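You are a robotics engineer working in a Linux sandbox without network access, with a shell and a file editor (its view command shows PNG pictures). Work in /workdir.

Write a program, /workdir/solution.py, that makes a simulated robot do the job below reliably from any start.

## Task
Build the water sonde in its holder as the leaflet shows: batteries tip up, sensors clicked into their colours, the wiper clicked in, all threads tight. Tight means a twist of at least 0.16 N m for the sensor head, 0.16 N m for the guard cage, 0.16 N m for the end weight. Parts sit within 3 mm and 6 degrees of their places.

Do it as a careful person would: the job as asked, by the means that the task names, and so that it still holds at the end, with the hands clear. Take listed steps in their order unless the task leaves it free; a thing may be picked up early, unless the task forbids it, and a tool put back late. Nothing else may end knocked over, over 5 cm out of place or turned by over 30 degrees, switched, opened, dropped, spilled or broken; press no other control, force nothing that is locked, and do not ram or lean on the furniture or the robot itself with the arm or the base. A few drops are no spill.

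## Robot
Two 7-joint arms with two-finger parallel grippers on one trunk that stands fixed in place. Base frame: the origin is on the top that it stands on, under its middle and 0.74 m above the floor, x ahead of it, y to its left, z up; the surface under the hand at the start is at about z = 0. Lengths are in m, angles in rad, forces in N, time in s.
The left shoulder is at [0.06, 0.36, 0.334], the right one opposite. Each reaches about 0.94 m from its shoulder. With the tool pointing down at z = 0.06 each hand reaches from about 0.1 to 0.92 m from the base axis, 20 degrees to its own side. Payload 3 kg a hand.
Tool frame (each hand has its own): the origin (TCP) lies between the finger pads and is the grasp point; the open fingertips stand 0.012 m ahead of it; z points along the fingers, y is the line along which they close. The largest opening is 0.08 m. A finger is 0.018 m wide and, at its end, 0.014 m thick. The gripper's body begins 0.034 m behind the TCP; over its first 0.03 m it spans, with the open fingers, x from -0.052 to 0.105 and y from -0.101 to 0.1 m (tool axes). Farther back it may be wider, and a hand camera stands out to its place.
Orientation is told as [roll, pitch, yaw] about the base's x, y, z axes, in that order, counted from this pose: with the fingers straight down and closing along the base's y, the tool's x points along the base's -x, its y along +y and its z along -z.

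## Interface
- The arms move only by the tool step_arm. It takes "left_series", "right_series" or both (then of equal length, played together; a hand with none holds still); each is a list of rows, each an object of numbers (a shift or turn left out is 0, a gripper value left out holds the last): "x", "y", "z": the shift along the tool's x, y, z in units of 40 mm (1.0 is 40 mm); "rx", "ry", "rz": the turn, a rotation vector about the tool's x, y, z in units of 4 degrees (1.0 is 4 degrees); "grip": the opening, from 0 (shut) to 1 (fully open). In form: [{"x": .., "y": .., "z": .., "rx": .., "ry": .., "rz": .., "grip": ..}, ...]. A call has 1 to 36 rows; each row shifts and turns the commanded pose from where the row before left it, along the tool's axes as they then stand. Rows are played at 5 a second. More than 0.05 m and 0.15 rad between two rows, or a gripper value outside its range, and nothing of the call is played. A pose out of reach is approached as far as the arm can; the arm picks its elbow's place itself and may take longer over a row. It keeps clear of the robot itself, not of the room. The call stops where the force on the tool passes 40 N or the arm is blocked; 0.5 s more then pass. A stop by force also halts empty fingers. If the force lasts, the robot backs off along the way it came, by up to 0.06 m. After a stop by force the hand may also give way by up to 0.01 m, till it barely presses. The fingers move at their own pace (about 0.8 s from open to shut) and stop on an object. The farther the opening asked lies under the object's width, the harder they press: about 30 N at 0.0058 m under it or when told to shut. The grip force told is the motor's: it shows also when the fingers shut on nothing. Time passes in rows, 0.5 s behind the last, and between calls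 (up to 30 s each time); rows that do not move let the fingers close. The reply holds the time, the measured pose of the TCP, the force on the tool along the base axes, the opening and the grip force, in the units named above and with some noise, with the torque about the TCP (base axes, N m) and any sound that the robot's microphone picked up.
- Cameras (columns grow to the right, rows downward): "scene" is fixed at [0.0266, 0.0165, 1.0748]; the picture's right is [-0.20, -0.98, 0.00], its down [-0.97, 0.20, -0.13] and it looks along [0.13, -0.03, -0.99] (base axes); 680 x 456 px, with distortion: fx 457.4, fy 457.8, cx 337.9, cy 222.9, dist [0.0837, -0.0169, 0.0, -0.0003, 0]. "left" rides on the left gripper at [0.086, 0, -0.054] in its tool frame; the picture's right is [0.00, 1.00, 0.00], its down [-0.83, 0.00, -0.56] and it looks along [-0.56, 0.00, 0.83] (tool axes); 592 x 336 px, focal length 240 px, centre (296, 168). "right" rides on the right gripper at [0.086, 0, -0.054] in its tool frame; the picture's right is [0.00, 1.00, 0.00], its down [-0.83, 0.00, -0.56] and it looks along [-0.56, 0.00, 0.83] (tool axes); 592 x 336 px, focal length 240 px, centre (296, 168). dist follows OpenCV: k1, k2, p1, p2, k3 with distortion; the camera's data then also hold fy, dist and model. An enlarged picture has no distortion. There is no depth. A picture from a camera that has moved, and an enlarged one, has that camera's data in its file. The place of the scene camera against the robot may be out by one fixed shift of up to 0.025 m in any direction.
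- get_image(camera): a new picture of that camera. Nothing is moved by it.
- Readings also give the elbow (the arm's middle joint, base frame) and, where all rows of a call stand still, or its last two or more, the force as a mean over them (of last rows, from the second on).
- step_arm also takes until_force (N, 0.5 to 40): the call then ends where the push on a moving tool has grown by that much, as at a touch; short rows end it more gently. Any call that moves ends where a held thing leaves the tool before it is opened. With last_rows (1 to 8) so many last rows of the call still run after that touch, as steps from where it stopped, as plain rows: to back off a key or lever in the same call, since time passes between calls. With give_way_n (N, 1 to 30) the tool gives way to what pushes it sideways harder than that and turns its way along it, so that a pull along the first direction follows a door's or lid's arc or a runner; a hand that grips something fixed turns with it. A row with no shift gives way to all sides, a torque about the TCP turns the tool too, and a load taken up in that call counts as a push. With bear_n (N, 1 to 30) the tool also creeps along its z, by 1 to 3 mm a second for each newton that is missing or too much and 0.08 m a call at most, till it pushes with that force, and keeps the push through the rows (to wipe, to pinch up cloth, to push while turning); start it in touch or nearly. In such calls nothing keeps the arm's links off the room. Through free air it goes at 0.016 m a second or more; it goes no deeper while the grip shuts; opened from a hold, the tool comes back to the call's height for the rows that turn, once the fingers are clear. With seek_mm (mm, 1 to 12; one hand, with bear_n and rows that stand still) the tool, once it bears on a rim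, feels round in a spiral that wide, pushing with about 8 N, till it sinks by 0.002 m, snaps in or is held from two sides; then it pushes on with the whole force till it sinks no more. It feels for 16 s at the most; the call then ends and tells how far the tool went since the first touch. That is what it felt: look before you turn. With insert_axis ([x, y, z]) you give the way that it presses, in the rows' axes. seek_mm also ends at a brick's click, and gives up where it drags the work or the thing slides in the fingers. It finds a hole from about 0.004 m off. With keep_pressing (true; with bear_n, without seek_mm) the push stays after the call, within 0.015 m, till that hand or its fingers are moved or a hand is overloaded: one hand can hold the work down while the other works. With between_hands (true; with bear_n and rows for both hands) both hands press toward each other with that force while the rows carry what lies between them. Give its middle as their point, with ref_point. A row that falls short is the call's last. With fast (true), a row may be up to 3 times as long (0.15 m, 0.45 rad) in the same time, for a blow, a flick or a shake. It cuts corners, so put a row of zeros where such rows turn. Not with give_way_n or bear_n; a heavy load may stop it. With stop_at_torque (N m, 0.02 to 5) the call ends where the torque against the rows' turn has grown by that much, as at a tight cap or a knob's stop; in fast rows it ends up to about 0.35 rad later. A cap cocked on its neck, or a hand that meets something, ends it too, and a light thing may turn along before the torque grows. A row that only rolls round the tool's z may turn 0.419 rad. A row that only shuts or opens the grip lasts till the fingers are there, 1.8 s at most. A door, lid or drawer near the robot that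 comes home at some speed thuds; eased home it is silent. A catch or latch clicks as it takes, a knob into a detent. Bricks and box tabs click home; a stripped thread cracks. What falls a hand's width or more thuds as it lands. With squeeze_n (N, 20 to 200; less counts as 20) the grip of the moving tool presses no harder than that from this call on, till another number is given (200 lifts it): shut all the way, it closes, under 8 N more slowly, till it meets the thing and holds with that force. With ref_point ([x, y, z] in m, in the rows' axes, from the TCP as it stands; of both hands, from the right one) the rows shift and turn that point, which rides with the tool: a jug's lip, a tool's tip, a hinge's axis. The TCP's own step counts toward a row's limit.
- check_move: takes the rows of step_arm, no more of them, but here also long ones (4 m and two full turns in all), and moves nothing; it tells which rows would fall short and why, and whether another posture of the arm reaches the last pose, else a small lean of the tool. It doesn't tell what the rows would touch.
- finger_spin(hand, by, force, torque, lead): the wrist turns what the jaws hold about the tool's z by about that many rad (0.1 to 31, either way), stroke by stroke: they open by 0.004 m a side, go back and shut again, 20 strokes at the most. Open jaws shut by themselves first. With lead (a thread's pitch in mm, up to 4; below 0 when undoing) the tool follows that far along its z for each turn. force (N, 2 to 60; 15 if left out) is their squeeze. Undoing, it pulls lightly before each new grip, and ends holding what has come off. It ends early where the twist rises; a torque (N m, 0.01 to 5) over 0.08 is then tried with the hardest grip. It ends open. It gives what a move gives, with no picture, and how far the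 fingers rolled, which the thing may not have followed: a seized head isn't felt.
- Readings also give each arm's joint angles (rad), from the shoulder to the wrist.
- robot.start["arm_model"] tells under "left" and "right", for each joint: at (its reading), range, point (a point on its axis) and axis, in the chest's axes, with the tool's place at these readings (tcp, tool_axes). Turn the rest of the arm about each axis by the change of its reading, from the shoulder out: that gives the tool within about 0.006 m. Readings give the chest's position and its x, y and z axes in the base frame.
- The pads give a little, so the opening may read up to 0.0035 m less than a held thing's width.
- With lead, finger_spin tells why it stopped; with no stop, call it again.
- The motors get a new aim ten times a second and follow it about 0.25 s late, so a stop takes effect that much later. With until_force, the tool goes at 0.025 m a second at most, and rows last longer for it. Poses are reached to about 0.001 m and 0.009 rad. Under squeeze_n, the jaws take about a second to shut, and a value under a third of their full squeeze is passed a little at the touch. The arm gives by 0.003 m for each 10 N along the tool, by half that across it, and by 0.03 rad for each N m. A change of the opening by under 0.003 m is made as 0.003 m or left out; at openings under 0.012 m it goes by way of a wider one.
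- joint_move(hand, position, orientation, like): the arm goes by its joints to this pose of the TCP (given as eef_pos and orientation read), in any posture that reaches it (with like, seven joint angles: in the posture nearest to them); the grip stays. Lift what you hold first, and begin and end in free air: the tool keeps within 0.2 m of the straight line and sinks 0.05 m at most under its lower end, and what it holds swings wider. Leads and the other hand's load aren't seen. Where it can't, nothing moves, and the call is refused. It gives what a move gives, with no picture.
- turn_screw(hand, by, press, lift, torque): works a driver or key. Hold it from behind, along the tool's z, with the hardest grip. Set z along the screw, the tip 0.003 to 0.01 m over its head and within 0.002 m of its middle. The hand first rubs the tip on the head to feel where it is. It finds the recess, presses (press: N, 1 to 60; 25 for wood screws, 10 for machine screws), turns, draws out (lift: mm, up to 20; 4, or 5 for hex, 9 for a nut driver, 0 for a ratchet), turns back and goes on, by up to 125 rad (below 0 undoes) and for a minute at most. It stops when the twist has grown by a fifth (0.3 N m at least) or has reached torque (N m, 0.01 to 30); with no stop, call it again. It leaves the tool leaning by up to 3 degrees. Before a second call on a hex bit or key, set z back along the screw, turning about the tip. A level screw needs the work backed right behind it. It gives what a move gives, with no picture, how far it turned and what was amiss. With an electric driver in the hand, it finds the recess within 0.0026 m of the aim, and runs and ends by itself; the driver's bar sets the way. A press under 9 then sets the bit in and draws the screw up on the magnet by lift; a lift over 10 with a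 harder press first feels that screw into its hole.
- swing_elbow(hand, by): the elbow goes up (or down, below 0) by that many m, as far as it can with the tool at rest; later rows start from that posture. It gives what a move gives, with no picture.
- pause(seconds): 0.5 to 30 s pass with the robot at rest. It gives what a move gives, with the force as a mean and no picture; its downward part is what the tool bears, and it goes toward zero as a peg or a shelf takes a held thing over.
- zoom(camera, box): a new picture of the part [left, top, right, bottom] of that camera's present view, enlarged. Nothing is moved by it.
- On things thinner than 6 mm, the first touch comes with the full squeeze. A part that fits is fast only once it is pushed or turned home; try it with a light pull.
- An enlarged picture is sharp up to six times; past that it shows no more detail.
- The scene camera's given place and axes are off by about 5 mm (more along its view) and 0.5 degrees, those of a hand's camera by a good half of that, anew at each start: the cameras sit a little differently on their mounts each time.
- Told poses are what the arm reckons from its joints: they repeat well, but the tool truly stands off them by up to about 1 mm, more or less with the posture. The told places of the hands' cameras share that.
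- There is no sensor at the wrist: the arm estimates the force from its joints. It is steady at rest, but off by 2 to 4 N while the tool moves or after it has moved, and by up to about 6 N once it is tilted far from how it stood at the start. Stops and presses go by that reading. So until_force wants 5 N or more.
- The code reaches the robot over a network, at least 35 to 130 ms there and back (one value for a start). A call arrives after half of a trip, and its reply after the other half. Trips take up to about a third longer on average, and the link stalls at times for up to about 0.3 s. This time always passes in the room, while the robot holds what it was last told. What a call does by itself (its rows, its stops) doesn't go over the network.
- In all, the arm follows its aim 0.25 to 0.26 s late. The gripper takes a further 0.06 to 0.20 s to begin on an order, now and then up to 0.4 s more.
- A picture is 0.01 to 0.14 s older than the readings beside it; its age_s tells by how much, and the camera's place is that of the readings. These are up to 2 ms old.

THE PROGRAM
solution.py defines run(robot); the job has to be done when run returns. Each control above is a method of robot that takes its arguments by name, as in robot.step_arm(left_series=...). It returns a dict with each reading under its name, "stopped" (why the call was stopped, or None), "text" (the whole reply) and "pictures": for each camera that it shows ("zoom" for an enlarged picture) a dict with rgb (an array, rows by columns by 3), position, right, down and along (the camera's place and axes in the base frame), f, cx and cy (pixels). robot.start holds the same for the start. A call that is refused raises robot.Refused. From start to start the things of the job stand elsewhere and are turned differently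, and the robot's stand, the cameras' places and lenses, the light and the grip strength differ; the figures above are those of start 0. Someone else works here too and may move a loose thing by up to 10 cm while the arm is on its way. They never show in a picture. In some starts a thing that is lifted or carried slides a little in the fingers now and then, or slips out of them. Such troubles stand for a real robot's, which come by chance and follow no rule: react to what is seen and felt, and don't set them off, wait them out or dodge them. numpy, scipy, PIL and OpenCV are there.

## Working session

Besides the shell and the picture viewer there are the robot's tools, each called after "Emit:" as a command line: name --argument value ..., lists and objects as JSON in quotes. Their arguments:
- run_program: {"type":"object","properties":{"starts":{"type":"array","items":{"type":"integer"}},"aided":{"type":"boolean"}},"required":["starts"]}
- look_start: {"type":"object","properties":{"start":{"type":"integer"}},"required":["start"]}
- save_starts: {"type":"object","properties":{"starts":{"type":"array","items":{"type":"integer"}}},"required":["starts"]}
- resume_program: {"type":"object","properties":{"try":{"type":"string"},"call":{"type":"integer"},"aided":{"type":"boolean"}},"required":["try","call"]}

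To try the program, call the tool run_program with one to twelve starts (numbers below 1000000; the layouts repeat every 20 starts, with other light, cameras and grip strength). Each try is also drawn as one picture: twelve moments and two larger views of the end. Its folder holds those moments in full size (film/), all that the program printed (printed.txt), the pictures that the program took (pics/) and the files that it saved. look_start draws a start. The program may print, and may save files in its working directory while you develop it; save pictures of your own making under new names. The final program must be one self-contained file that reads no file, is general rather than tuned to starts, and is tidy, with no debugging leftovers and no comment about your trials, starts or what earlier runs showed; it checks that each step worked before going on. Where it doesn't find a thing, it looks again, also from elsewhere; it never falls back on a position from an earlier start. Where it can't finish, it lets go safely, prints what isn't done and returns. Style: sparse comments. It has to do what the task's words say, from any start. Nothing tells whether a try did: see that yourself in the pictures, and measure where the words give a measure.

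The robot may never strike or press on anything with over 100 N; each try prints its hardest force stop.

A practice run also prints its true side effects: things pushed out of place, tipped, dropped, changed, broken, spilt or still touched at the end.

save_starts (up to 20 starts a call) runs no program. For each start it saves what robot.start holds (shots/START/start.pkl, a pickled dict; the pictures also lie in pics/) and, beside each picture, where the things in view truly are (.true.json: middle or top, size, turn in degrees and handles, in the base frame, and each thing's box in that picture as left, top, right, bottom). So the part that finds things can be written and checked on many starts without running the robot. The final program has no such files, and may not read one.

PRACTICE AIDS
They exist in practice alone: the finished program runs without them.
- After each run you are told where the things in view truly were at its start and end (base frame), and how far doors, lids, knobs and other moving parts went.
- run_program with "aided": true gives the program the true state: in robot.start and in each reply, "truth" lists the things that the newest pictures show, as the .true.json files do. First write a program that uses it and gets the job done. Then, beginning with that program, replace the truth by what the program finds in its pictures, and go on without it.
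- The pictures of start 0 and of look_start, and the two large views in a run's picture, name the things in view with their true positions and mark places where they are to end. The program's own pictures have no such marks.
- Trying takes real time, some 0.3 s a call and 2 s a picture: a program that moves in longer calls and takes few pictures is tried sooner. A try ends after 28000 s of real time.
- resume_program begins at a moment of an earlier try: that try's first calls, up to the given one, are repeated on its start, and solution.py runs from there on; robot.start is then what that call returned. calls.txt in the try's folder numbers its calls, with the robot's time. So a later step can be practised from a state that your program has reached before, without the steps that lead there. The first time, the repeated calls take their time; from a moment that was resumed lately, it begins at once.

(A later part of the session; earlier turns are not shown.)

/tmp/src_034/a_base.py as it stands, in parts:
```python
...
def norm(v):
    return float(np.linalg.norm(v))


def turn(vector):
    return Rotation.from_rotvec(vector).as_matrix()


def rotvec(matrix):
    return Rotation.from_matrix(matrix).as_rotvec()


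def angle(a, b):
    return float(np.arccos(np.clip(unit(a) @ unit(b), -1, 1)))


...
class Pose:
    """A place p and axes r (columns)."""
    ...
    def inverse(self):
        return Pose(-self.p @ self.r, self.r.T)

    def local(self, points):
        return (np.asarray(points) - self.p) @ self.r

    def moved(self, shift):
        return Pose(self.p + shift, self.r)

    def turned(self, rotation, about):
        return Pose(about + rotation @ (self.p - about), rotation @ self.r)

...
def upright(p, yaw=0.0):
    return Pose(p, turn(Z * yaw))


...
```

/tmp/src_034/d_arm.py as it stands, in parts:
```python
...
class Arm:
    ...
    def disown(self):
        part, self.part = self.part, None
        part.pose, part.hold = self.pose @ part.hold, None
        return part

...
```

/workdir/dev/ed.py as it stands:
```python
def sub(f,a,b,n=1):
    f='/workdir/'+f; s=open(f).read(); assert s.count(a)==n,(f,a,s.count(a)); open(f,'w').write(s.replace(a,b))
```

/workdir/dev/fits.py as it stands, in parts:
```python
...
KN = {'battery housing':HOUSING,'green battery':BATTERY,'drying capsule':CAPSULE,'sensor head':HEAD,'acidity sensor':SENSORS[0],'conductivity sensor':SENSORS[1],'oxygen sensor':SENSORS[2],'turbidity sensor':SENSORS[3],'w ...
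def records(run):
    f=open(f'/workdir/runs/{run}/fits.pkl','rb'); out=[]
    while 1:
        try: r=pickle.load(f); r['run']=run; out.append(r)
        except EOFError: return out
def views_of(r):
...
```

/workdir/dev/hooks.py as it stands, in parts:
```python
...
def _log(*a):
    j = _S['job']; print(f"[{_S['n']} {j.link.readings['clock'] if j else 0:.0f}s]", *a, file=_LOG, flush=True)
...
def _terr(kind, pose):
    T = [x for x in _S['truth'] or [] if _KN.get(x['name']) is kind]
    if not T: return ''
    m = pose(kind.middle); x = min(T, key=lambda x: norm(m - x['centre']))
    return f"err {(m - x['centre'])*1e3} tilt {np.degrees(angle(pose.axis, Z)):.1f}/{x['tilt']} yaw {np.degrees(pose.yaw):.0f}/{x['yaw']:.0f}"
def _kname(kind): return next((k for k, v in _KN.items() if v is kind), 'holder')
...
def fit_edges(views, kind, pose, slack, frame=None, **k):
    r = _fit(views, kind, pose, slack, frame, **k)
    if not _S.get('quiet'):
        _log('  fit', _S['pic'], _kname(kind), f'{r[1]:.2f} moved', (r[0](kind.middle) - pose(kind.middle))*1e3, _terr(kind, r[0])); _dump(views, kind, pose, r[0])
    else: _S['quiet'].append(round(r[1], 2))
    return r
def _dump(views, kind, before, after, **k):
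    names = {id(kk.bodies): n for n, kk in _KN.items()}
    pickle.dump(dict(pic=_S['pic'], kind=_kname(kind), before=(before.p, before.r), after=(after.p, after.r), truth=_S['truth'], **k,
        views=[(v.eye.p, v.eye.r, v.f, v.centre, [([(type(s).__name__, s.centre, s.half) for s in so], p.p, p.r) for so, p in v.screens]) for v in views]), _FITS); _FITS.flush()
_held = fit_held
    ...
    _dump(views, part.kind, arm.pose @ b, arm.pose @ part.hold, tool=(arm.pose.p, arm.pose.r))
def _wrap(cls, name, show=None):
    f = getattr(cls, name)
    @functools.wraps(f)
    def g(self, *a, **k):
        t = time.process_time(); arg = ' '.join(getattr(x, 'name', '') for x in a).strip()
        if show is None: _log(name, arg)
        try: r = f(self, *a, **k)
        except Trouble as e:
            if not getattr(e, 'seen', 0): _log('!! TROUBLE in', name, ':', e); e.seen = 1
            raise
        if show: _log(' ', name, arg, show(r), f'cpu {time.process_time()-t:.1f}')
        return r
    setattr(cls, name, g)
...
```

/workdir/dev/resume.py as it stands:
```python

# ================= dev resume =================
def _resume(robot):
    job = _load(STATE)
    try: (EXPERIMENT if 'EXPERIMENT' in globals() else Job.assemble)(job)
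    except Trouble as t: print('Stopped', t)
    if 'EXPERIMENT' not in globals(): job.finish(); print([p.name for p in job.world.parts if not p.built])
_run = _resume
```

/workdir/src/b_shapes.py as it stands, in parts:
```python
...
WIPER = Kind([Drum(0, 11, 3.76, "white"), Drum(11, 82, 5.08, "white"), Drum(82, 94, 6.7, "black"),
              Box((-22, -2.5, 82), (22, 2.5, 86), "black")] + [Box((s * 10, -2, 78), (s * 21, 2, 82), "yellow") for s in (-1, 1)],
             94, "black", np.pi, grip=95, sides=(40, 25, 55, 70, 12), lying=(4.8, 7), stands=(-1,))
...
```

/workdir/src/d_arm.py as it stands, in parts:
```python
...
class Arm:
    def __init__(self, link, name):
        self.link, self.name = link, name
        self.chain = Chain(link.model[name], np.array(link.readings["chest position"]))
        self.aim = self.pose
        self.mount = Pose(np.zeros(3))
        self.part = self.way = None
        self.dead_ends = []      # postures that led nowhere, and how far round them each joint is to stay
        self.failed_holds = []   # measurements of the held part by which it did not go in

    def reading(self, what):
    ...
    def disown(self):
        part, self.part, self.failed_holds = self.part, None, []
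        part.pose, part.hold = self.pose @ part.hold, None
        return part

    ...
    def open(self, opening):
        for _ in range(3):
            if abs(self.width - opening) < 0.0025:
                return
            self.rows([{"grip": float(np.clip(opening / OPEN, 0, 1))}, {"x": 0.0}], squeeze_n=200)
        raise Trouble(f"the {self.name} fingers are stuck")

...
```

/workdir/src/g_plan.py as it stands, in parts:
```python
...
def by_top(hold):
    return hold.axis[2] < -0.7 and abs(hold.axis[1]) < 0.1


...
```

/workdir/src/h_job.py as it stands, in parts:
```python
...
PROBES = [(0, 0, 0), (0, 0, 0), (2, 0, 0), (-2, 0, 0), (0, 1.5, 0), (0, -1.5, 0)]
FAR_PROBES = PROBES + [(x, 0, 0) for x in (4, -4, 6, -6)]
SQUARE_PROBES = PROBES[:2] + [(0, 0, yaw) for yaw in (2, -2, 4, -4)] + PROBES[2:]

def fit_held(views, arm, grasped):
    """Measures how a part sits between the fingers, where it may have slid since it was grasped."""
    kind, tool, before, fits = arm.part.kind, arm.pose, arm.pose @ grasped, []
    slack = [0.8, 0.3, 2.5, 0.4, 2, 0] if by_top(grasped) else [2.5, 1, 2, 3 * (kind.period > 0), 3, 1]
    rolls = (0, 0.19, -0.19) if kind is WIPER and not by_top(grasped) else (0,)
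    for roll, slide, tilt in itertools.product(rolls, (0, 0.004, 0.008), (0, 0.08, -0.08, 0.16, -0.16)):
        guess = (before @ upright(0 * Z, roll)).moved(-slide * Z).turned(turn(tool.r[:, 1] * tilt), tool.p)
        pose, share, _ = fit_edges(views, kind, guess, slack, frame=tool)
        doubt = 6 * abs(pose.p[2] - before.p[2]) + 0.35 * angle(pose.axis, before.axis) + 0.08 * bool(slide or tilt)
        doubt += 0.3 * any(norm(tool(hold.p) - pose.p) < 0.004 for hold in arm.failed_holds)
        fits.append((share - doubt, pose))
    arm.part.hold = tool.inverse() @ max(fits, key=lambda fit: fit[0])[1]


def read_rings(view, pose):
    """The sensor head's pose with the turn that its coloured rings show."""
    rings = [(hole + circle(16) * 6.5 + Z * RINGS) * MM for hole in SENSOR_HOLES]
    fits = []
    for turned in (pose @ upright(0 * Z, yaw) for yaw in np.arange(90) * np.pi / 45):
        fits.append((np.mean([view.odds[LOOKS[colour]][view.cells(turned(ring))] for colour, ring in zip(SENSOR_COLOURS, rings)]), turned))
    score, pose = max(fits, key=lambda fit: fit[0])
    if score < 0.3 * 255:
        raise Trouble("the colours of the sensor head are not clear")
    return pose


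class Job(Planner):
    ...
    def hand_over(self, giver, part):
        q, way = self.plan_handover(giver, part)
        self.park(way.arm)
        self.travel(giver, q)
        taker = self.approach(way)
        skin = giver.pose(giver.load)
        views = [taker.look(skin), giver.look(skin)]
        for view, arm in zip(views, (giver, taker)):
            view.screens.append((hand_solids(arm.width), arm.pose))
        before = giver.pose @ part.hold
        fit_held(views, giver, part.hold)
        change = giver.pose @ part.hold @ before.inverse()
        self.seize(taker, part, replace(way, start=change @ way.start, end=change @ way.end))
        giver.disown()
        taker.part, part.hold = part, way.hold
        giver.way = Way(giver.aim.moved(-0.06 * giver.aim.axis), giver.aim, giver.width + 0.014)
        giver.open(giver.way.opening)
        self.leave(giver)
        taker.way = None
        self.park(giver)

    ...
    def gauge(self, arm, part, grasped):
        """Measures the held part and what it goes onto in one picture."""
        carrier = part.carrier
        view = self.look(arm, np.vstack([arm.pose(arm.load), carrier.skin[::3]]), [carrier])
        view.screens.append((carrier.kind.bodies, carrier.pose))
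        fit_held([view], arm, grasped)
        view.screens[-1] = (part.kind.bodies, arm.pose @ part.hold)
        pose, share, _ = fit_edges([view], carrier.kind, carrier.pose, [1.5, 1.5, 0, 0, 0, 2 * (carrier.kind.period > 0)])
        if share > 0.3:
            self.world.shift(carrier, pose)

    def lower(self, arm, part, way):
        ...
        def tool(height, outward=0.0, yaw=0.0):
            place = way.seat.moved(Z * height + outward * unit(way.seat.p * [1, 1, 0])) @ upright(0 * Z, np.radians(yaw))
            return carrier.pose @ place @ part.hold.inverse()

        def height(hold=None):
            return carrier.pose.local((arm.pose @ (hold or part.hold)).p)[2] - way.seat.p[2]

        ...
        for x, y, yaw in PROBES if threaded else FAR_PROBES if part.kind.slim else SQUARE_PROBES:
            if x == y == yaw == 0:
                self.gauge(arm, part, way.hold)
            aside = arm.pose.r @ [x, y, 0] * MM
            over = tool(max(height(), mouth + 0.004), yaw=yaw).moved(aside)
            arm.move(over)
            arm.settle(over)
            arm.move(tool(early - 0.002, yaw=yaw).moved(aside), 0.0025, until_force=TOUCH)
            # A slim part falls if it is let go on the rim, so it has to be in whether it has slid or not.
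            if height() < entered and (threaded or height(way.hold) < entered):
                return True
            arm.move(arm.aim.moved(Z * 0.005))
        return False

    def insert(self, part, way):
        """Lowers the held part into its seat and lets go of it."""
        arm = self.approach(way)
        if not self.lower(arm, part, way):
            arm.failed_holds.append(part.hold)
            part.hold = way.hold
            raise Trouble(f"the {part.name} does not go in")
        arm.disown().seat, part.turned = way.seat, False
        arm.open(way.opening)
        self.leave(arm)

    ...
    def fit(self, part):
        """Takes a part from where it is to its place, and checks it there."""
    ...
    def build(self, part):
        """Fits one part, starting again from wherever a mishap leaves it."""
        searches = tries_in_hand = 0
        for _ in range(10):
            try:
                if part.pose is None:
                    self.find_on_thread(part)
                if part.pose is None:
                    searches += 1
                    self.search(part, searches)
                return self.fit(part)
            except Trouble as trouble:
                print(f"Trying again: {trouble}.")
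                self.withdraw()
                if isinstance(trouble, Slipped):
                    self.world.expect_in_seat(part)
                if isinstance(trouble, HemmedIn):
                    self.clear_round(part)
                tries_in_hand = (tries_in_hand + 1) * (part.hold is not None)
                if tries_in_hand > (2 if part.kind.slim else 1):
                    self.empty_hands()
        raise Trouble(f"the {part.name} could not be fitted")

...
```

```bash
cd /workdir && python3 - <<'E'
import sys; sys.path.insert(0,'dev')
from ed import sub
s=open('src/h_job.py').read(); a=s.index('def fit_held('); b=s.index('def read_rings(')
s=s[:a]+'''def fit_held(views, kind, tool, grasped):
    """How a part sits between the fingers. That it has slid far since it was grasped is believed only on clear signs."""
    before, slack, rolls = tool @ grasped, [0.8 if kind.slim else 1.5, 0.3, 2.5, 0.4, 2, 0], (0,)
    if not by_top(grasped):
        slack, rolls = [2.5, 1, 2, 3 * (kind.period > 0), 3, 1], (0, 0.19, -0.19) if kind is WIPER else (0,)
    elif kind is WIPER:
        slack = [0, 0, 2.5, 0, 0, 0]     # its rod mirrors the mat, so a lean does not show from above
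    fits = []
    for roll, slide, tilt in itertools.product(rolls, (0, 0.004, 0.008), (0, 0.08, -0.08, 0.16, -0.16) if slack[4] else (0,)):
        guess = (before @ upright(0 * Z, roll)).moved(-slide * Z).turned(turn(tool.r[:, 1] * tilt), tool.p)
        pose, share, _ = fit_edges(views, kind, guess, slack, frame=tool)
        doubt = 6 * abs(pose.p[2] - before.p[2]) + 0.35 * angle(pose.axis, before.axis)
        if slide or tilt:
            doubt += (0.16 if kind.slim else 0.1) + (share < 0.55)
        fits.append((share - doubt, pose))
    return tool.inverse() @ max(fits, key=lambda fit: fit[0])[1]


'''+s[b:]
open('src/h_job.py','w').write(s)
sub('src/h_job.py','fit_held(views, giver, part.hold)','part.hold = fit_held(views, part.kind, giver.pose, part.hold)')
sub('src/h_job.py','fit_held([view], arm, grasped)','part.hold = fit_held([view], part.kind, arm.pose, grasped)')
sub('src/h_job.py','for x in (4, -4, 6, -6)]','for x in (4.5, -4.5)]')
sub('src/h_job.py','''            # A slim part falls if it is let go on the rim, so it has to be in whether it has slid or not.
            if height() < entered and (threaded or height(way.hold) < entered):''','''            if height() < entered:''')
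sub('src/h_job.py','''        def height(hold=None):
            return carrier.pose.local((arm.pose @ (hold or part.hold)).p)[2] - way.seat.p[2]''','''        def height():
            return carrier.pose.local(arm.pose(part.hold.p))[2] - way.seat.p[2]''')
sub('src/h_job.py','''            arm.failed_holds.append(part.hold)
''','')
sub('src/d_arm.py','''        self.failed_holds = []   # measurements of the held part by which it did not go in
''','')
sub('src/d_arm.py','part, self.part, self.failed_holds = self.part, None, []','part, self.part = self.part, None')
sub('src/h_job.py','if tries_in_hand > (2 if part.kind.slim else 1):','if tries_in_hand > (1 if part.kind.slim and part.kind is not WIPER else 0):')
s=open('dev/hooks.py').read(); a=s.index('def fit_held('); b=s.index('def _wrap(')
s=s[:a]+'''def fit_held(views, kind, tool, b):
    _S['quiet'] = [0]
    try: h = _held(views, kind, tool, b)
    finally: sh = _S.pop('quiet')[1:]
    _log('  held', _S['pic'], _kname(kind), sh[0], max(sh), sh.index(max(sh)), 'hold', h.p*1e3, 'd', (h.p - b.p)*1e3, 'deg', np.degrees(rotvec(h.r @ b.r.T)), _terr(kind, tool @ h))
    _dump(views, kind, tool @ b, tool @ h, tool=(tool.p, tool.r))
    return h
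'''+s[b:]
open('dev/hooks.py','w').write(s)
E
cat > dev/f16.py <<'E'
# re-run fit_held on recorded pictures from the nominal hold
exec(open('/workdir/dev/fits.py').read())
import collections
rows=collections.defaultdict(list)
for d in sorted(sum((glob.glob('/workdir/runs/'+g) for g in sys.argv[1:]),[])):
    run=d.split('/')[-1]; last=None
    for r in records(run):
        if 'tool' not in r: continue
        k=KN[r['kind']]; tool=Pose(*r['tool']); B=Pose(*r['before'])
        if len(r['views'])>1: last=None; continue
        if last and last[0]==r['kind'] and r['pic']==last[1]+1: n=last[2]+1; nom=last[3]
        else: n=0; nom=tool.inverse()@B
        last=(r['kind'],r['pic'],n,nom); N=tool@nom
        T=[x for x in r['truth'] or [] if KN.get(x['name']) is k]
        if not T or n>1: continue
        A=tool@fit_held(views_of(r),k,tool,nom)
        c=np.array(min(T,key=lambda x:norm(N(k.middle)-x['centre']))['centre'])
        en,ef=[(P(k.middle)-c)@tool.r*1e3 for P in (N,A)]
        rows[r['kind'][-6:]].append((*en,*ef))
        if norm(A.p-N.p)>.0035 or norm(ef)>2.8: print(run,r['pic'],r['kind'],n,'nom',en.round(1),'fit',ef.round(1),'foot moved',((A.p-N.p)@tool.r*1e3).round(1))
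for key in sorted(rows):
    a=np.array(rows[key]); print(key,len(a),'nom mean',a[:,:3].mean(0).round(1),'sd',a[:,:3].std(0).round(1),' fit mean',a[:,3:].mean(0).round(1),'sd',a[:,3:].std(0).round(1))
E
(python3 dev/f16.py '033_*' '035_start1[01]*' > /tmp/a.txt &  python3 dev/f16.py '034_*' '035_start12*' > /tmp/b.txt; wait); cat /tmp/a.txt /tmp/b.txt
```

```text
033_start102 82 wiper 1 nom [ 1.8  0.2 -2.4] fit [ 1.8  0.2 -3.5] foot moved [-0.  -0.  -1.1]
apsule 30 nom mean [ 0.1 -0.2  0.1] sd [0.5 0.4 0.3]  fit mean [-0.3 -0.2 -0.4] sd [0.5 0.4 0.5]
attery 118 nom mean [ 0.  -0.1  0.7] sd [0.6 0.4 1. ]  fit mean [-0.5 -0.1 -0.3] sd [0.6 0.4 0.5]
d cage 30 nom mean [ 0.3  0.2 -0.3] sd [0.6 0.4 1.4]  fit mean [ 0.3  0.1 -0.9] sd [0.5 0.3 0.6]
ousing 30 nom mean [0.1 0.  0.1] sd [0.8 0.4 0.6]  fit mean [-0.  -0.1 -0.9] sd [0.6 0.4 0.5]
r head 28 nom mean [0.1 0.1 0.4] sd [0.4 0.4 0.7]  fit mean [-0.4  0.1 -0.2] sd [0.5 0.4 0.4]
sensor 102 nom mean [0.3 0.1 0. ] sd [0.7 0.4 0.8]  fit mean [ 0.3  0.  -0.4] sd [0.7 0.4 0.7]
weight 20 nom mean [-0.2  0.2 -0.4] sd [1.  0.3 1. ]  fit mean [-0.3  0.2 -0.8] sd [0.7 0.4 0.7]
wiper 24 nom mean [ 0.3 -0.4 -0.8] sd [0.8 0.5 0.8]  fit mean [ 0.3 -0.4 -1.3] sd [0.8 0.5 0.9]
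034_start114 66 wiper 0 nom [ 0.9 -0.4 -3. ] fit [ 0.9 -0.4 -3.2] foot moved [ 0.  -0.  -0.2]
034_start114 67 wiper 1 nom [ 0.5 -0.7 -2.7] fit [ 0.5 -0.7 -3.2] foot moved [ 0.  -0.  -0.4]
apsule 30 nom mean [ 0.2 -0.   0.1] sd [0.6 0.5 0.4]  fit mean [-0.2  0.1 -0.3] sd [0.6 0.5 0.5]
attery 116 nom mean [ 0.3 -0.   1. ] sd [0.5 0.4 0.7]  fit mean [-0.4  0.  -0.3] sd [0.5 0.4 0.5]
d cage 34 nom mean [-0.  -0.  -0.6] sd [0.9 0.4 1.1]  fit mean [ 0.   0.1 -0.9] sd [0.6 0.4 0.4]
ousing 30 nom mean [ 0.2 -0.   0.1] sd [0.7 0.3 0.4]  fit mean [ 0.1  0.1 -0.9] sd [0.5 0.4 0.5]
r head 28 nom mean [ 0.1 -0.   0.3] sd [0.4 0.4 0.7]  fit mean [-0.4  0.  -0. ] sd [0.3 0.5 0.3]
sensor 112 nom mean [0.3 0.  0.1] sd [0.6 0.4 0.8]  fit mean [ 0.3 -0.  -0.4] sd [0.6 0.5 0.7]
weight 26 nom mean [-0.2  0.   0.3] sd [1.  0.3 0.5]  fit mean [-0.2  0.1 -0.5] sd [0.5 0.3 0.6]
wiper 28 nom mean [ 0.1 -0.  -0.8] sd [0.8 0.6 1.2]  fit mean [ 0.1 -0.  -1. ] sd [0.8 0.6 1. ]
```

```bash
cd /workdir && ls && ls src dev runs | head -120 && wc -l src/*.py && cat dev/build.py && cat dev/x_drop.py
```

```text
data
dev
pics
runs
shots
solution.py
src
start0
v
worlds
dev:
__pycache__
build.py
c1.py
ed.py
f1.py
f10.py
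f11.py
f12.py
f13.py
f14.py
f15.py
f16.py
f2.py
f3.py
f4.py
f5.py
f6.py
f7.py
f8.py
f9.py
fake.py
fits.py
fix16.npy
geo.py
hooks.py
k1.py
kin0.py
lay.py
lg.sh
lib0.py
lib1.py
load.py
m.py
m1.py
m2.py
measure.py
mos.py
p1.py
p2.py
p3.py
p4.py
p5.py
p6.py
rect.py
resume.py
t1.py
t2.py
t3.py
t4.py
t5.py
t6.py
t7.py
t8.py
t9.py
w1.py
x_check.py
x_check2.py
x_drop.py
x_survey.py

runs:
002_start0
003_start0
004_start0
005_start3
006_start16
006_start7
007_start27
008_start10
009_start16
010_start16
011_start16
012_start16
013_start16
014_start16
015_start16
016_start16
018_start20
018_start21
018_start22
018_start23
018_start24
018_start25
019_start16
020_start16
021_start40
021_start42
021_start44
021_start45
021_start48
021_start53
022_start1
022_start6
022_start9
023_start1
023_start6
023_start9
024_start1
024_start6
024_start9
025_start1
025_start9
026_start1
027_start6
028_start6
029_start0
029_start1
029_start6
029_start9
030_start6
031_start6
032_start6
033_start100
033_start102
033_start103
033_start104
033_start105
033_start106
033_start107
    96 src/a_base.py
   151 src/b_shapes.py
   287 src/c_vision.py
   417 src/d_arm.py
   229 src/e_world.py
   135 src/f_bench.py
   277 src/g_plan.py
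   418 src/h_job.py
  2010 total
import glob,sys
s=''.join(open(f).read() for f in sorted(glob.glob('/workdir/src/[a-z]_*.py')))
for extra in sys.argv[1:]:
    if ':' in extra:
        run,n=extra.split(':'); s+=f"\nSTATE = {sorted(glob.glob(f'/workdir/runs/{run}/state_{int(n):04d}_*'))[0]!r}\n"+open('/workdir/dev/resume.py').read()
    else: s+=open(f'/workdir/dev/{extra}.py').read()
open('/workdir/solution.py','w').write(s); compile(s,'s','exec'); print(len(s.splitlines()),'lines')

# ================= dev: injected drops =================
_D = dict(plan=None)
def _drop_plan(job):
    if _D['plan'] is None:
        rng = np.random.default_rng(int(job.link.robot.start['pictures']['left']['rgb'].astype(int).sum()))
        names = ['battery housing', 'drying capsule', 'battery', 'sensor head', 'red sensor', 'white sensor', 'wiper', 'guard cage', 'end weight']
        _D['plan'] = {n: (rng.choice(WHEN), rng.uniform(0.02, 0.09)) for n in rng.choice(names, COUNT, replace=False)}
        _log('DROP PLAN', _D['plan']); print('drops', {str(k): str(v[0]) for k, v in _D['plan'].items()})
    return _D['plan']
def _drop(arm, when):
    p = _drop_plan(_S['job']).get(arm.part.name) if arm.part else None
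    if p and p[0] == when:
        del _D['plan'][arm.part.name]
        if when == 'lift': arm.move(arm.aim.moved(Z * p[1]), 0.012)
        _log('DROP', arm.part.name, when, arm.pose.p * 1e3)
        arm.link.call('step_arm', **{arm.name + '_series': [{'grip': min(1, (arm.width + 0.006) / OPEN)}, {'x': 0.0}, {'x': 0.0}]})
        arm.close()
_leave = Job.leave
def _l(arm):
    if arm.way is not None and arm.way.hold is not None and arm.way.seat is None: _drop(arm, 'lift')
    _leave(arm)
Job.leave = staticmethod(_l)
_swing = Arm.swing_to
def _sw(self, q, halvings=4):
    if self.part and _drop_plan(_S['job']).get(self.part.name, [0])[0] == 'carry':
        _swing(self, self.q + (q - self.q) * _D['plan'][self.part.name][1] * 8, halvings); _drop(self, 'carry')
    _swing(self, q, halvings)
Arm.swing_to = _sw
_gauge = Job.gauge
def _g(self, arm, part, hold): _drop(arm, 'over'); _gauge(self, arm, part, hold)
Job.gauge = _g
WHEN, COUNT = ['lift', 'lift', 'lift', 'carry', 'carry', 'over'], 3
```

```bash
cd /workdir && cat src/h_job.py
```

```text
# ---------------------------------------------------------------- the job

TOUCH, PRESS = 8, 28         # N
TWIST = 0.4                  # N m, with room for the error of its reading
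PITCH, TURNS = 0.002, 3      # of all three threads
PLAY = 0.0018                # how far from its seat's height a part may be felt
# Where a part's foot tries for its hole: mm along the tool's x and y, and degrees of turn.
PROBES = [(0, 0, 0), (0, 0, 0), (2, 0, 0), (-2, 0, 0), (0, 1.5, 0), (0, -1.5, 0)]
FAR_PROBES = PROBES + [(x, 0, 0) for x in (4.5, -4.5)]
SQUARE_PROBES = PROBES[:2] + [(0, 0, yaw) for yaw in (2, -2, 4, -4)] + PROBES[2:]


def fit_held(views, kind, tool, grasped):
    """How a part sits between the fingers. That it has slid far since it was grasped is believed only on clear signs."""
    before, slack, rolls = tool @ grasped, [0.8 if kind.slim else 1.5, 0.3, 2.5, 0.4, 2, 0], (0,)
    if not by_top(grasped):
        slack, rolls = [2.5, 1, 2, 3 * (kind.period > 0), 3, 1], (0, 0.19, -0.19) if kind is WIPER else (0,)
    elif kind is WIPER:
        slack = [0, 0, 2.5, 0, 0, 0]     # its rod mirrors the mat, so a lean does not show from above
    fits = []
    for roll, slide, tilt in itertools.product(rolls, (0, 0.004, 0.008), (0, 0.08, -0.08, 0.16, -0.16) if slack[4] else (0,)):
        guess = (before @ upright(0 * Z, roll)).moved(-slide * Z).turned(turn(tool.r[:, 1] * tilt), tool.p)
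        pose, share, _ = fit_edges(views, kind, guess, slack, frame=tool)
        doubt = 6 * abs(pose.p[2] - before.p[2]) + 0.35 * angle(pose.axis, before.axis)
        if slide or tilt:
            doubt += (0.16 if kind.slim else 0.1) + (share < 0.55)
        fits.append((share - doubt, pose))
    return tool.inverse() @ max(fits, key=lambda fit: fit[0])[1]


def read_rings(view, pose):
    """The sensor head's pose with the turn that its coloured rings show."""
    rings = [(hole + circle(16) * 6.5 + Z * RINGS) * MM for hole in SENSOR_HOLES]
    fits = []
    for turned in (pose @ upright(0 * Z, yaw) for yaw in np.arange(90) * np.pi / 45):
        fits.append((np.mean([view.odds[LOOKS[colour]][view.cells(turned(ring))] for colour, ring in zip(SENSOR_COLOURS, rings)]), turned))
    score, pose = max(fits, key=lambda fit: fit[0])
    if score < 0.3 * 255:
        raise Trouble("the colours of the sensor head are not clear")
    return pose


class Job(Planner):
    def prepare(self):
        world = self.world
        for arm in self.arms:
            arm.go(arm.pose.moved(Z * max(0.42 - arm.pose.p[2], 0.01)), 0.04)
        self.survey([world.leaflet, world.holder])
        if world.leaflet.pose is None or world.holder.pose is None:
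            raise Trouble("the holder and the leaflet were not both found")
        for arm in self.arms:
            self.park(self.other(arm))
            self.calibrate(arm)
        self.survey([thing for thing in world.things if thing is not world.holder])

    def approach(self, way):
        """Brings an arm to the start of a way."""
        arm = way.arm
        if self.other(arm).part is None:
            self.park(self.other(arm))
        self.travel(arm, way.q)
        arm.way = way
        if arm.part is None:
            arm.open(way.opening)
        return arm

    @staticmethod
    def leave(arm):
        """Takes the hand back out the way it came in."""
        out = unit(arm.way.start.p - arm.way.end.p)
        if (left := (arm.way.start.p - arm.pose.p) @ out) > 0.002:
            arm.move(arm.aim.moved(out * left), 0.012)
        arm.way = None

    def look(self, arm, points, but=()):
        view = arm.look(points)
        view.screens += [(t.kind.bodies, t.pose) for t in self.world.placed(but) if norm(t.middle - points.mean(0)) < 0.2]
        return view

    # ---- picking up

    def locate(self, arm, part):
        """Measures a loose part under the hand."""
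        view = self.look(arm, np.vstack([part.skin[::9] + NEARBY * side for side in circle(4)]), [part])
        score, pose = self.world.best([view], part, part.middle, NEARBY)
        if score < FOUND:
            arm.dead_ends.append((arm.q, 0.12))
            part.lose()
            raise Trouble(f"the {part.name} is not where it was")
        turns = part.kind.period > 0 or abs(pose.axis[2]) < 0.7
        yaws = YAWS[:6] if part.kind is HOUSING and abs(pose.axis[2]) > 0.7 else [0.0]
        fits = [fit_edges([view], part.kind, pose @ upright(0 * Z, yaw), [2, 2, 0, 0, 0, 5 * turns]) for yaw in yaws]
        part.pose = max(fits, key=lambda fit: fit[1])[0]

    def seize(self, arm, part, way):
        """Goes in to a grasp and shuts the fingers on the part."""
        arm.go(way.end.moved(unit(way.start.p - way.end.p) * norm(arm.way.start.p - arm.way.end.p)))
        arm.way, start = way, arm.q
        arm.move(way.end, 0.005, until_force=TOUCH)
        if norm(arm.pose.p - way.end.p) > 0.003:
            arm.dead_ends.append((start, 0.12))
            raise Trouble(f"something is in the way to the {part.name}")
        arm.close()
        if not -0.004 < arm.width - held_width(part.kind, way.hold) < 0.002:
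            if part.hold is None:
                part.lose(upset=True)
            raise Trouble(f"the fingers missed the {part.name}")

    def fetch(self, part, any_hold=False):
        """Picks the part up. Returns the arm."""
        for _ in range(3):
            way, style = self.plan_pick(part, any_hold)
            arm = self.approach(way)
            if part.seat is None:
                self.locate(arm, part)
            near = [new for new in grasps(part.kind, part.pose, *style) if norm(new.end.p - way.end.p) < 0.012
                    and norm(rotvec(new.end.r.T @ way.end.r)) < 0.14 and new.hold.axis @ way.hold.axis > 0.9]
            near.sort(key=lambda new: norm(new.hold.p - way.hold.p) + norm(new.start.p - new.end.p - way.start.p + way.end.p))
            if near and self.obstacles(arm, but=[part]).follow(arm.q[None], [near[0].poses], near[0].opening)[1][0] > 0:
                self.seize(arm, part, near[0])
                arm.part, part.hold, part.seat, part.misfit = part, near[0].hold, None, False
                part.pose = arm.pose @ part.hold
                self.leave(arm)
                return arm
        raise Trouble(f"the {part.name} keeps moving")

    def put_down(self, way):
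        arm = self.approach(way)
        arm.move(way.end.moved(-0.004 * Z), 0.003, until_force=TOUCH - 2)
        part = arm.disown()
        part.upset |= part.pose.axis[2] > 0.7 and 1 not in part.kind.stands
        arm.open(way.opening)
        self.leave(arm)

    def set_aside(self, part):
        try:
            self.put_down(self.plan_detour(self.fetch(part, True), part))
        except Trouble:
            self.withdraw()
            self.empty_hands()

    def make_room(self, crowded):
        """Moves parts away from the holder while that is still easier than it will be."""
        for part, later in list(crowded.items()):
            if part in self.world.loose() and self.pick_cost(part, True) + 1 < later:
                del crowded[part]
                self.set_aside(part)

    def clear_round(self, part):
        """Moves the part's nearest neighbour away. With none to move, the part is to be looked for anew."""
        for other in sorted(self.world.loose(), key=lambda other: norm(other.middle - part.middle)):
            if other is not part and norm(other.middle - part.middle) < 0.14 and self.pick_cost(other, True) < np.inf:
                return self.set_aside(other)
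        if part.seat is None:
            part.lose()

    def ready(self, part):
        """Gets the part into a hand in such a way that it can go in. Returns the way in."""
        for _ in range(4):
            if part.hold is None:
                self.fetch(part)
            arm = next(arm for arm in self.arms if arm.part is part)
            if way := self.plan_entry(arm, part, part.hold):
                return way
            if takings(part.kind, part.hold):
                self.hand_over(arm, part)
            else:
                self.put_down(self.plan_detour(arm, part))
        raise Trouble(f"the {part.name} cannot be brought to its place")

    def hand_over(self, giver, part):
        q, way = self.plan_handover(giver, part)
        self.park(way.arm)
        self.travel(giver, q)
        taker = self.approach(way)
        skin = giver.pose(giver.load)
        views = [taker.look(skin), giver.look(skin)]
        for view, arm in zip(views, (giver, taker)):
            view.screens.append((hand_solids(arm.width), arm.pose))
        before = giver.pose @ part.hold
        part.hold = fit_held(views, part.kind, giver.pose, part.hold)
        change = giver.pose @ part.hold @ before.inverse()
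        self.seize(taker, part, replace(way, start=change @ way.start, end=change @ way.end))
        giver.disown()
        taker.part, part.hold = part, way.hold
        giver.way = Way(giver.aim.moved(-0.06 * giver.aim.axis), giver.aim, giver.width + 0.014)
        giver.open(giver.way.opening)
        self.leave(giver)
        taker.way = None
        self.park(giver)

    # ---- putting in

    def gauge(self, arm, part, grasped):
        """Measures the held part and what it goes onto in one picture."""
        carrier = part.carrier
        view = self.look(arm, np.vstack([arm.pose(arm.load), carrier.skin[::3]]), [carrier])
        view.screens.append((carrier.kind.bodies, carrier.pose))
        part.hold = fit_held([view], part.kind, arm.pose, grasped)
        view.screens[-1] = (part.kind.bodies, arm.pose @ part.hold)
        pose, share, _ = fit_edges([view], carrier.kind, carrier.pose, [1.5, 1.5, 0, 0, 0, 2 * (carrier.kind.period > 0)])
        if share > 0.3:
            self.world.shift(carrier, pose)

    def lower(self, arm, part, way):
        """Feels for the seat with the held part. Returns whether it went in."""
        carrier, threaded = part.carrier, part.joint == "thread"
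        mouth = carrier.kind.length - way.seat.p[2]
        early = (way.end @ way.hold).p[2] - (carrier.pose @ way.seat).p[2]
        entered = PITCH * TURNS + 0.003 if threaded else mouth - 0.004

        def tool(height, outward=0.0, yaw=0.0):
            place = way.seat.moved(Z * height + outward * unit(way.seat.p * [1, 1, 0])) @ upright(0 * Z, np.radians(yaw))
            return carrier.pose @ place @ part.hold.inverse()

        def height():
            return carrier.pose.local(arm.pose(part.hold.p))[2] - way.seat.p[2]

        self.gauge(arm, part, way.hold)
        arm.go(tool(height(), 0.003))
        if arm.move(tool(mouth + 0.005, 0.003), 0.005, until_force=TOUCH)["stopped"] and height() > mouth + 0.012:
            return False
        for x, y, yaw in PROBES if threaded else FAR_PROBES if part.kind.slim else SQUARE_PROBES:
            if x == y == yaw == 0:
                self.gauge(arm, part, way.hold)
            aside = arm.pose.r @ [x, y, 0] * MM
            over = tool(max(height(), mouth + 0.004), yaw=yaw).moved(aside)
            arm.move(over)
            arm.settle(over)
            arm.move(tool(early - 0.002, yaw=yaw).moved(aside), 0.0025, until_force=TOUCH)
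            if height() < entered:
                return True
            arm.move(arm.aim.moved(Z * 0.005))
        return False

    def insert(self, part, way):
        """Lowers the held part into its seat and lets go of it."""
        arm = self.approach(way)
        if not self.lower(arm, part, way):
            part.hold = way.hold
            raise Trouble(f"the {part.name} does not go in")
        arm.disown().seat, part.turned = way.seat, False
        arm.open(way.opening)
        self.leave(arm)

    def touch_top(self, part):
        """Feels for a seated part's top with the fingertips and presses it home. Returns how much too high it stays."""
        way = self.plan_touch(part)
        arm = self.approach(way)
        felt = arm.move(way.end.moved(-0.007 * Z), 0.0015, until_force=TOUCH)["stopped"]
        high = arm.pose.p[2] - way.end.p[2]
        if felt and (part.joint == "click" and high < 0.007 or part.joint == "push" and high > PLAY):
            arm.move(Pose(np.append(arm.aim.p[:2], way.end.p[2] - 0.012), arm.aim.r), 0.0012, until_force=PRESS)
            high = arm.pose.p[2] - way.end.p[2]
        self.leave(arm)
        if not felt:
            part.lose(upset=True)
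            raise Trouble(f"the {part.name} is not in its seat")
        part.pose = (part.carrier.pose @ part.seat).moved(Z * high * (high > PLAY))
        return high

    def strokes(self, part, total, squeeze, **options):
        """Turns a part on its thread in long strokes. Returns the arm, open round it, and its room to roll either way."""
        sense, left, stops = np.sign(total), abs(total), 0
        way, sweep = self.plan_strokes(part, sense)
        arm = self.approach(way)
        arm.move(way.end, 0.005, until_force=TOUCH)
        if norm(arm.pose.p - way.end.p) > 0.003:
            part.lose(upset=True)
            raise Trouble(f"the {part.name} sits askew")
        first, part.turned = arm.q[6], True
        while left > 0.1 and stops < 3:
            arm.roll(-sense * abs(arm.q[6] - first))
            arm.settle(Pose(way.end.p, arm.aim.r))
            arm.close(squeeze)
            if arm.width < part.kind.width(0, part.kind.length) - 0.01:
                part.lose(upset=True)
                raise Trouble(f"the {part.name} is not on its thread")
            arm.move(arm.aim.moved(-0.0015 * sense * Z))
            stops += bool(arm.roll(sense * min(left, sweep), **options)["stopped"])
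            left -= max(abs(arm.q[6] - first), 0.1)
            arm.open(way.opening)
        arm.roll(sense * (sweep / 2 - abs(arm.q[6] - first)))
        arm.settle(Pose(way.end.p, arm.aim.r))
        return arm, sweep / 2

    def screw(self, part):
        """Runs a part down its thread, then tightens it till a further try no longer turns it."""
        if part.kind is CAGE and not part.turned and self.touch_top(part) < PITCH * TURNS / 2:
            part.pose, part.misfit = part.pose @ Pose(Z * CAGE.length, DOWN), True
            raise Trouble("the guard cage has its plain end down")
        arm, room = self.strokes(part, 2 * np.pi * TURNS - 1.2, 20, stop_at_torque=TWIST)
        middle = arm.aim
        for _ in range(int(12 / min(room, 1.0))):
            reply = arm.spin(min(room, 1.0), force=30, torque=TWIST, lead=PITCH / MM)
            if "torque asked" in (reply["stopped"] or "") and reply["fingers rolled"] < 0.15:
                self.leave(arm)
                return
            arm.move(middle)
        part.misfit = True
        raise Trouble(f"the {part.name} does not get tight")

    def unscrew(self, part):
        self.leave(self.strokes(part, -2 * np.pi * TURNS - 1.5, 40)[0])
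        part.turned = False
        self.touch_top(part)

    def look_at(self, part, pose):
        """A close view of a place in the sonde where the part would have this pose."""
        arm, top = min(self.arms, key=self.parked), pose(Z * part.kind.length)
        self.park(self.other(arm))
        if not self.visit(arm, [viewpoint(top, yaw, top[2] + 0.09) for yaw in YAWS[::3]]):
            raise Trouble(f"the {part.name} cannot be looked at")
        return self.look(arm, np.vstack([pose(part.kind.skin) + 0.005 * side for side in circle(4)]), [part])

    def inspect_head(self):
        head = self.world.head
        view = self.look_at(head, head.pose)
        head.pose = fit_edges([view], HEAD, read_rings(view, head.pose), [1.5, 1.5, 0, 0, 0, 4])[0]
        head.seat = head.carrier.pose.inverse() @ head.pose

    def find_on_thread(self, part):
        """Looks whether a threaded part that was lost at the sonde rests on top of it. If askew, it is to be lifted off."""
        seat = Pose(part.seats[0] * MM)
        home = part.carrier.pose @ seat.moved(Z * PITCH * TURNS)
        if part.joint == "thread" and part.lost_at is not None and norm((part.lost_at - home.p)[:2]) < 0.03:
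            view = self.look_at(part, home)
            fits = [fit_edges([view], part.kind, home.moved(shift), [4, 4, 4, 6, 6, 0], reach=4) for shift in [0 * Z, *circle(6) * 0.006]]
            pose, share, _ = max(fits, key=lambda fit: fit[1])
            if share > 0.5:
                part.pose, part.seat = pose, seat
                part.misfit = norm((pose.p - home.p)[:2]) > 0.002 or angle(pose.axis, Z) > 0.06
                part.turned &= not part.misfit

    def fit(self, part):
        """Takes a part from where it is to its place, and checks it there."""
        if part.misfit and part.turned:
            self.unscrew(part)
        if part.seat is None or part.misfit:
            self.insert(part, self.ready(part))
        if part.joint == "thread":
            self.screw(part)
        if (high := self.touch_top(part)) > PLAY:
            part.misfit = True
            raise Trouble(f"the {part.name} stands {high / MM:.0f} mm too high")
        if part.kind is HEAD:
            self.inspect_head()
        part.built = True

    def build(self, part):
        """Fits one part, starting again from wherever a mishap leaves it."""
        searches = tries_in_hand = 0
        for _ in range(10):
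            try:
                if part.pose is None:
                    self.find_on_thread(part)
                if part.pose is None:
                    searches += 1
                    self.search(part, searches)
                return self.fit(part)
            except Trouble as trouble:
                print(f"Trying again: {trouble}.")
                self.withdraw()
                if isinstance(trouble, Slipped):
                    self.world.expect_in_seat(part)
                if isinstance(trouble, HemmedIn):
                    self.clear_round(part)
                tries_in_hand = (tries_in_hand + 1) * (part.hold is not None)
                if tries_in_hand > (1 if part.kind.slim and part.kind is not WIPER else 0):
                    self.empty_hands()
        raise Trouble(f"the {part.name} could not be fitted")

    def assemble(self):
        crowded = self.crowded()
        for step in self.world.steps:
            while left := [part for part in step if not part.built]:
                handy = (part for part in left if len(left) == 1 or part.pose is None or self.pick_cost(part) < DETOUR)
                part = next(handy, left[0])
                crowded.pop(part, None)
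                self.make_room(crowded)
                self.build(part)

    def withdraw(self):
        for arm in sorted(self.arms, key=lambda arm: arm.part is not None):
            for _ in range(2):
                with suppress(Trouble):
                    if arm.way is not None and arm.part is None:
                        arm.open(max(arm.way.opening, arm.width))
                    if arm.way is not None:
                        self.leave(arm)

    def empty_hands(self):
        for arm in self.arms:
            if arm.part is not None:
                with suppress(Trouble):
                    for way in self.rests(arm, arm.part)[:1]:
                        self.put_down(way)
        self.withdraw()

    def finish(self):
        self.empty_hands()
        for arm in self.arms:
            with suppress(Trouble):
                self.park(arm)


def run(robot):
    job = Job(robot)
    try:
        job.prepare()
        job.assemble()
    except Trouble as trouble:
        print(f"Stopped: {trouble}.")
    job.finish()
    missing = [part.name for part in job.world.parts if not part.built]
    print("Not done: " + ", ".join(missing) + "." if missing else "The sonde is built.")
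```

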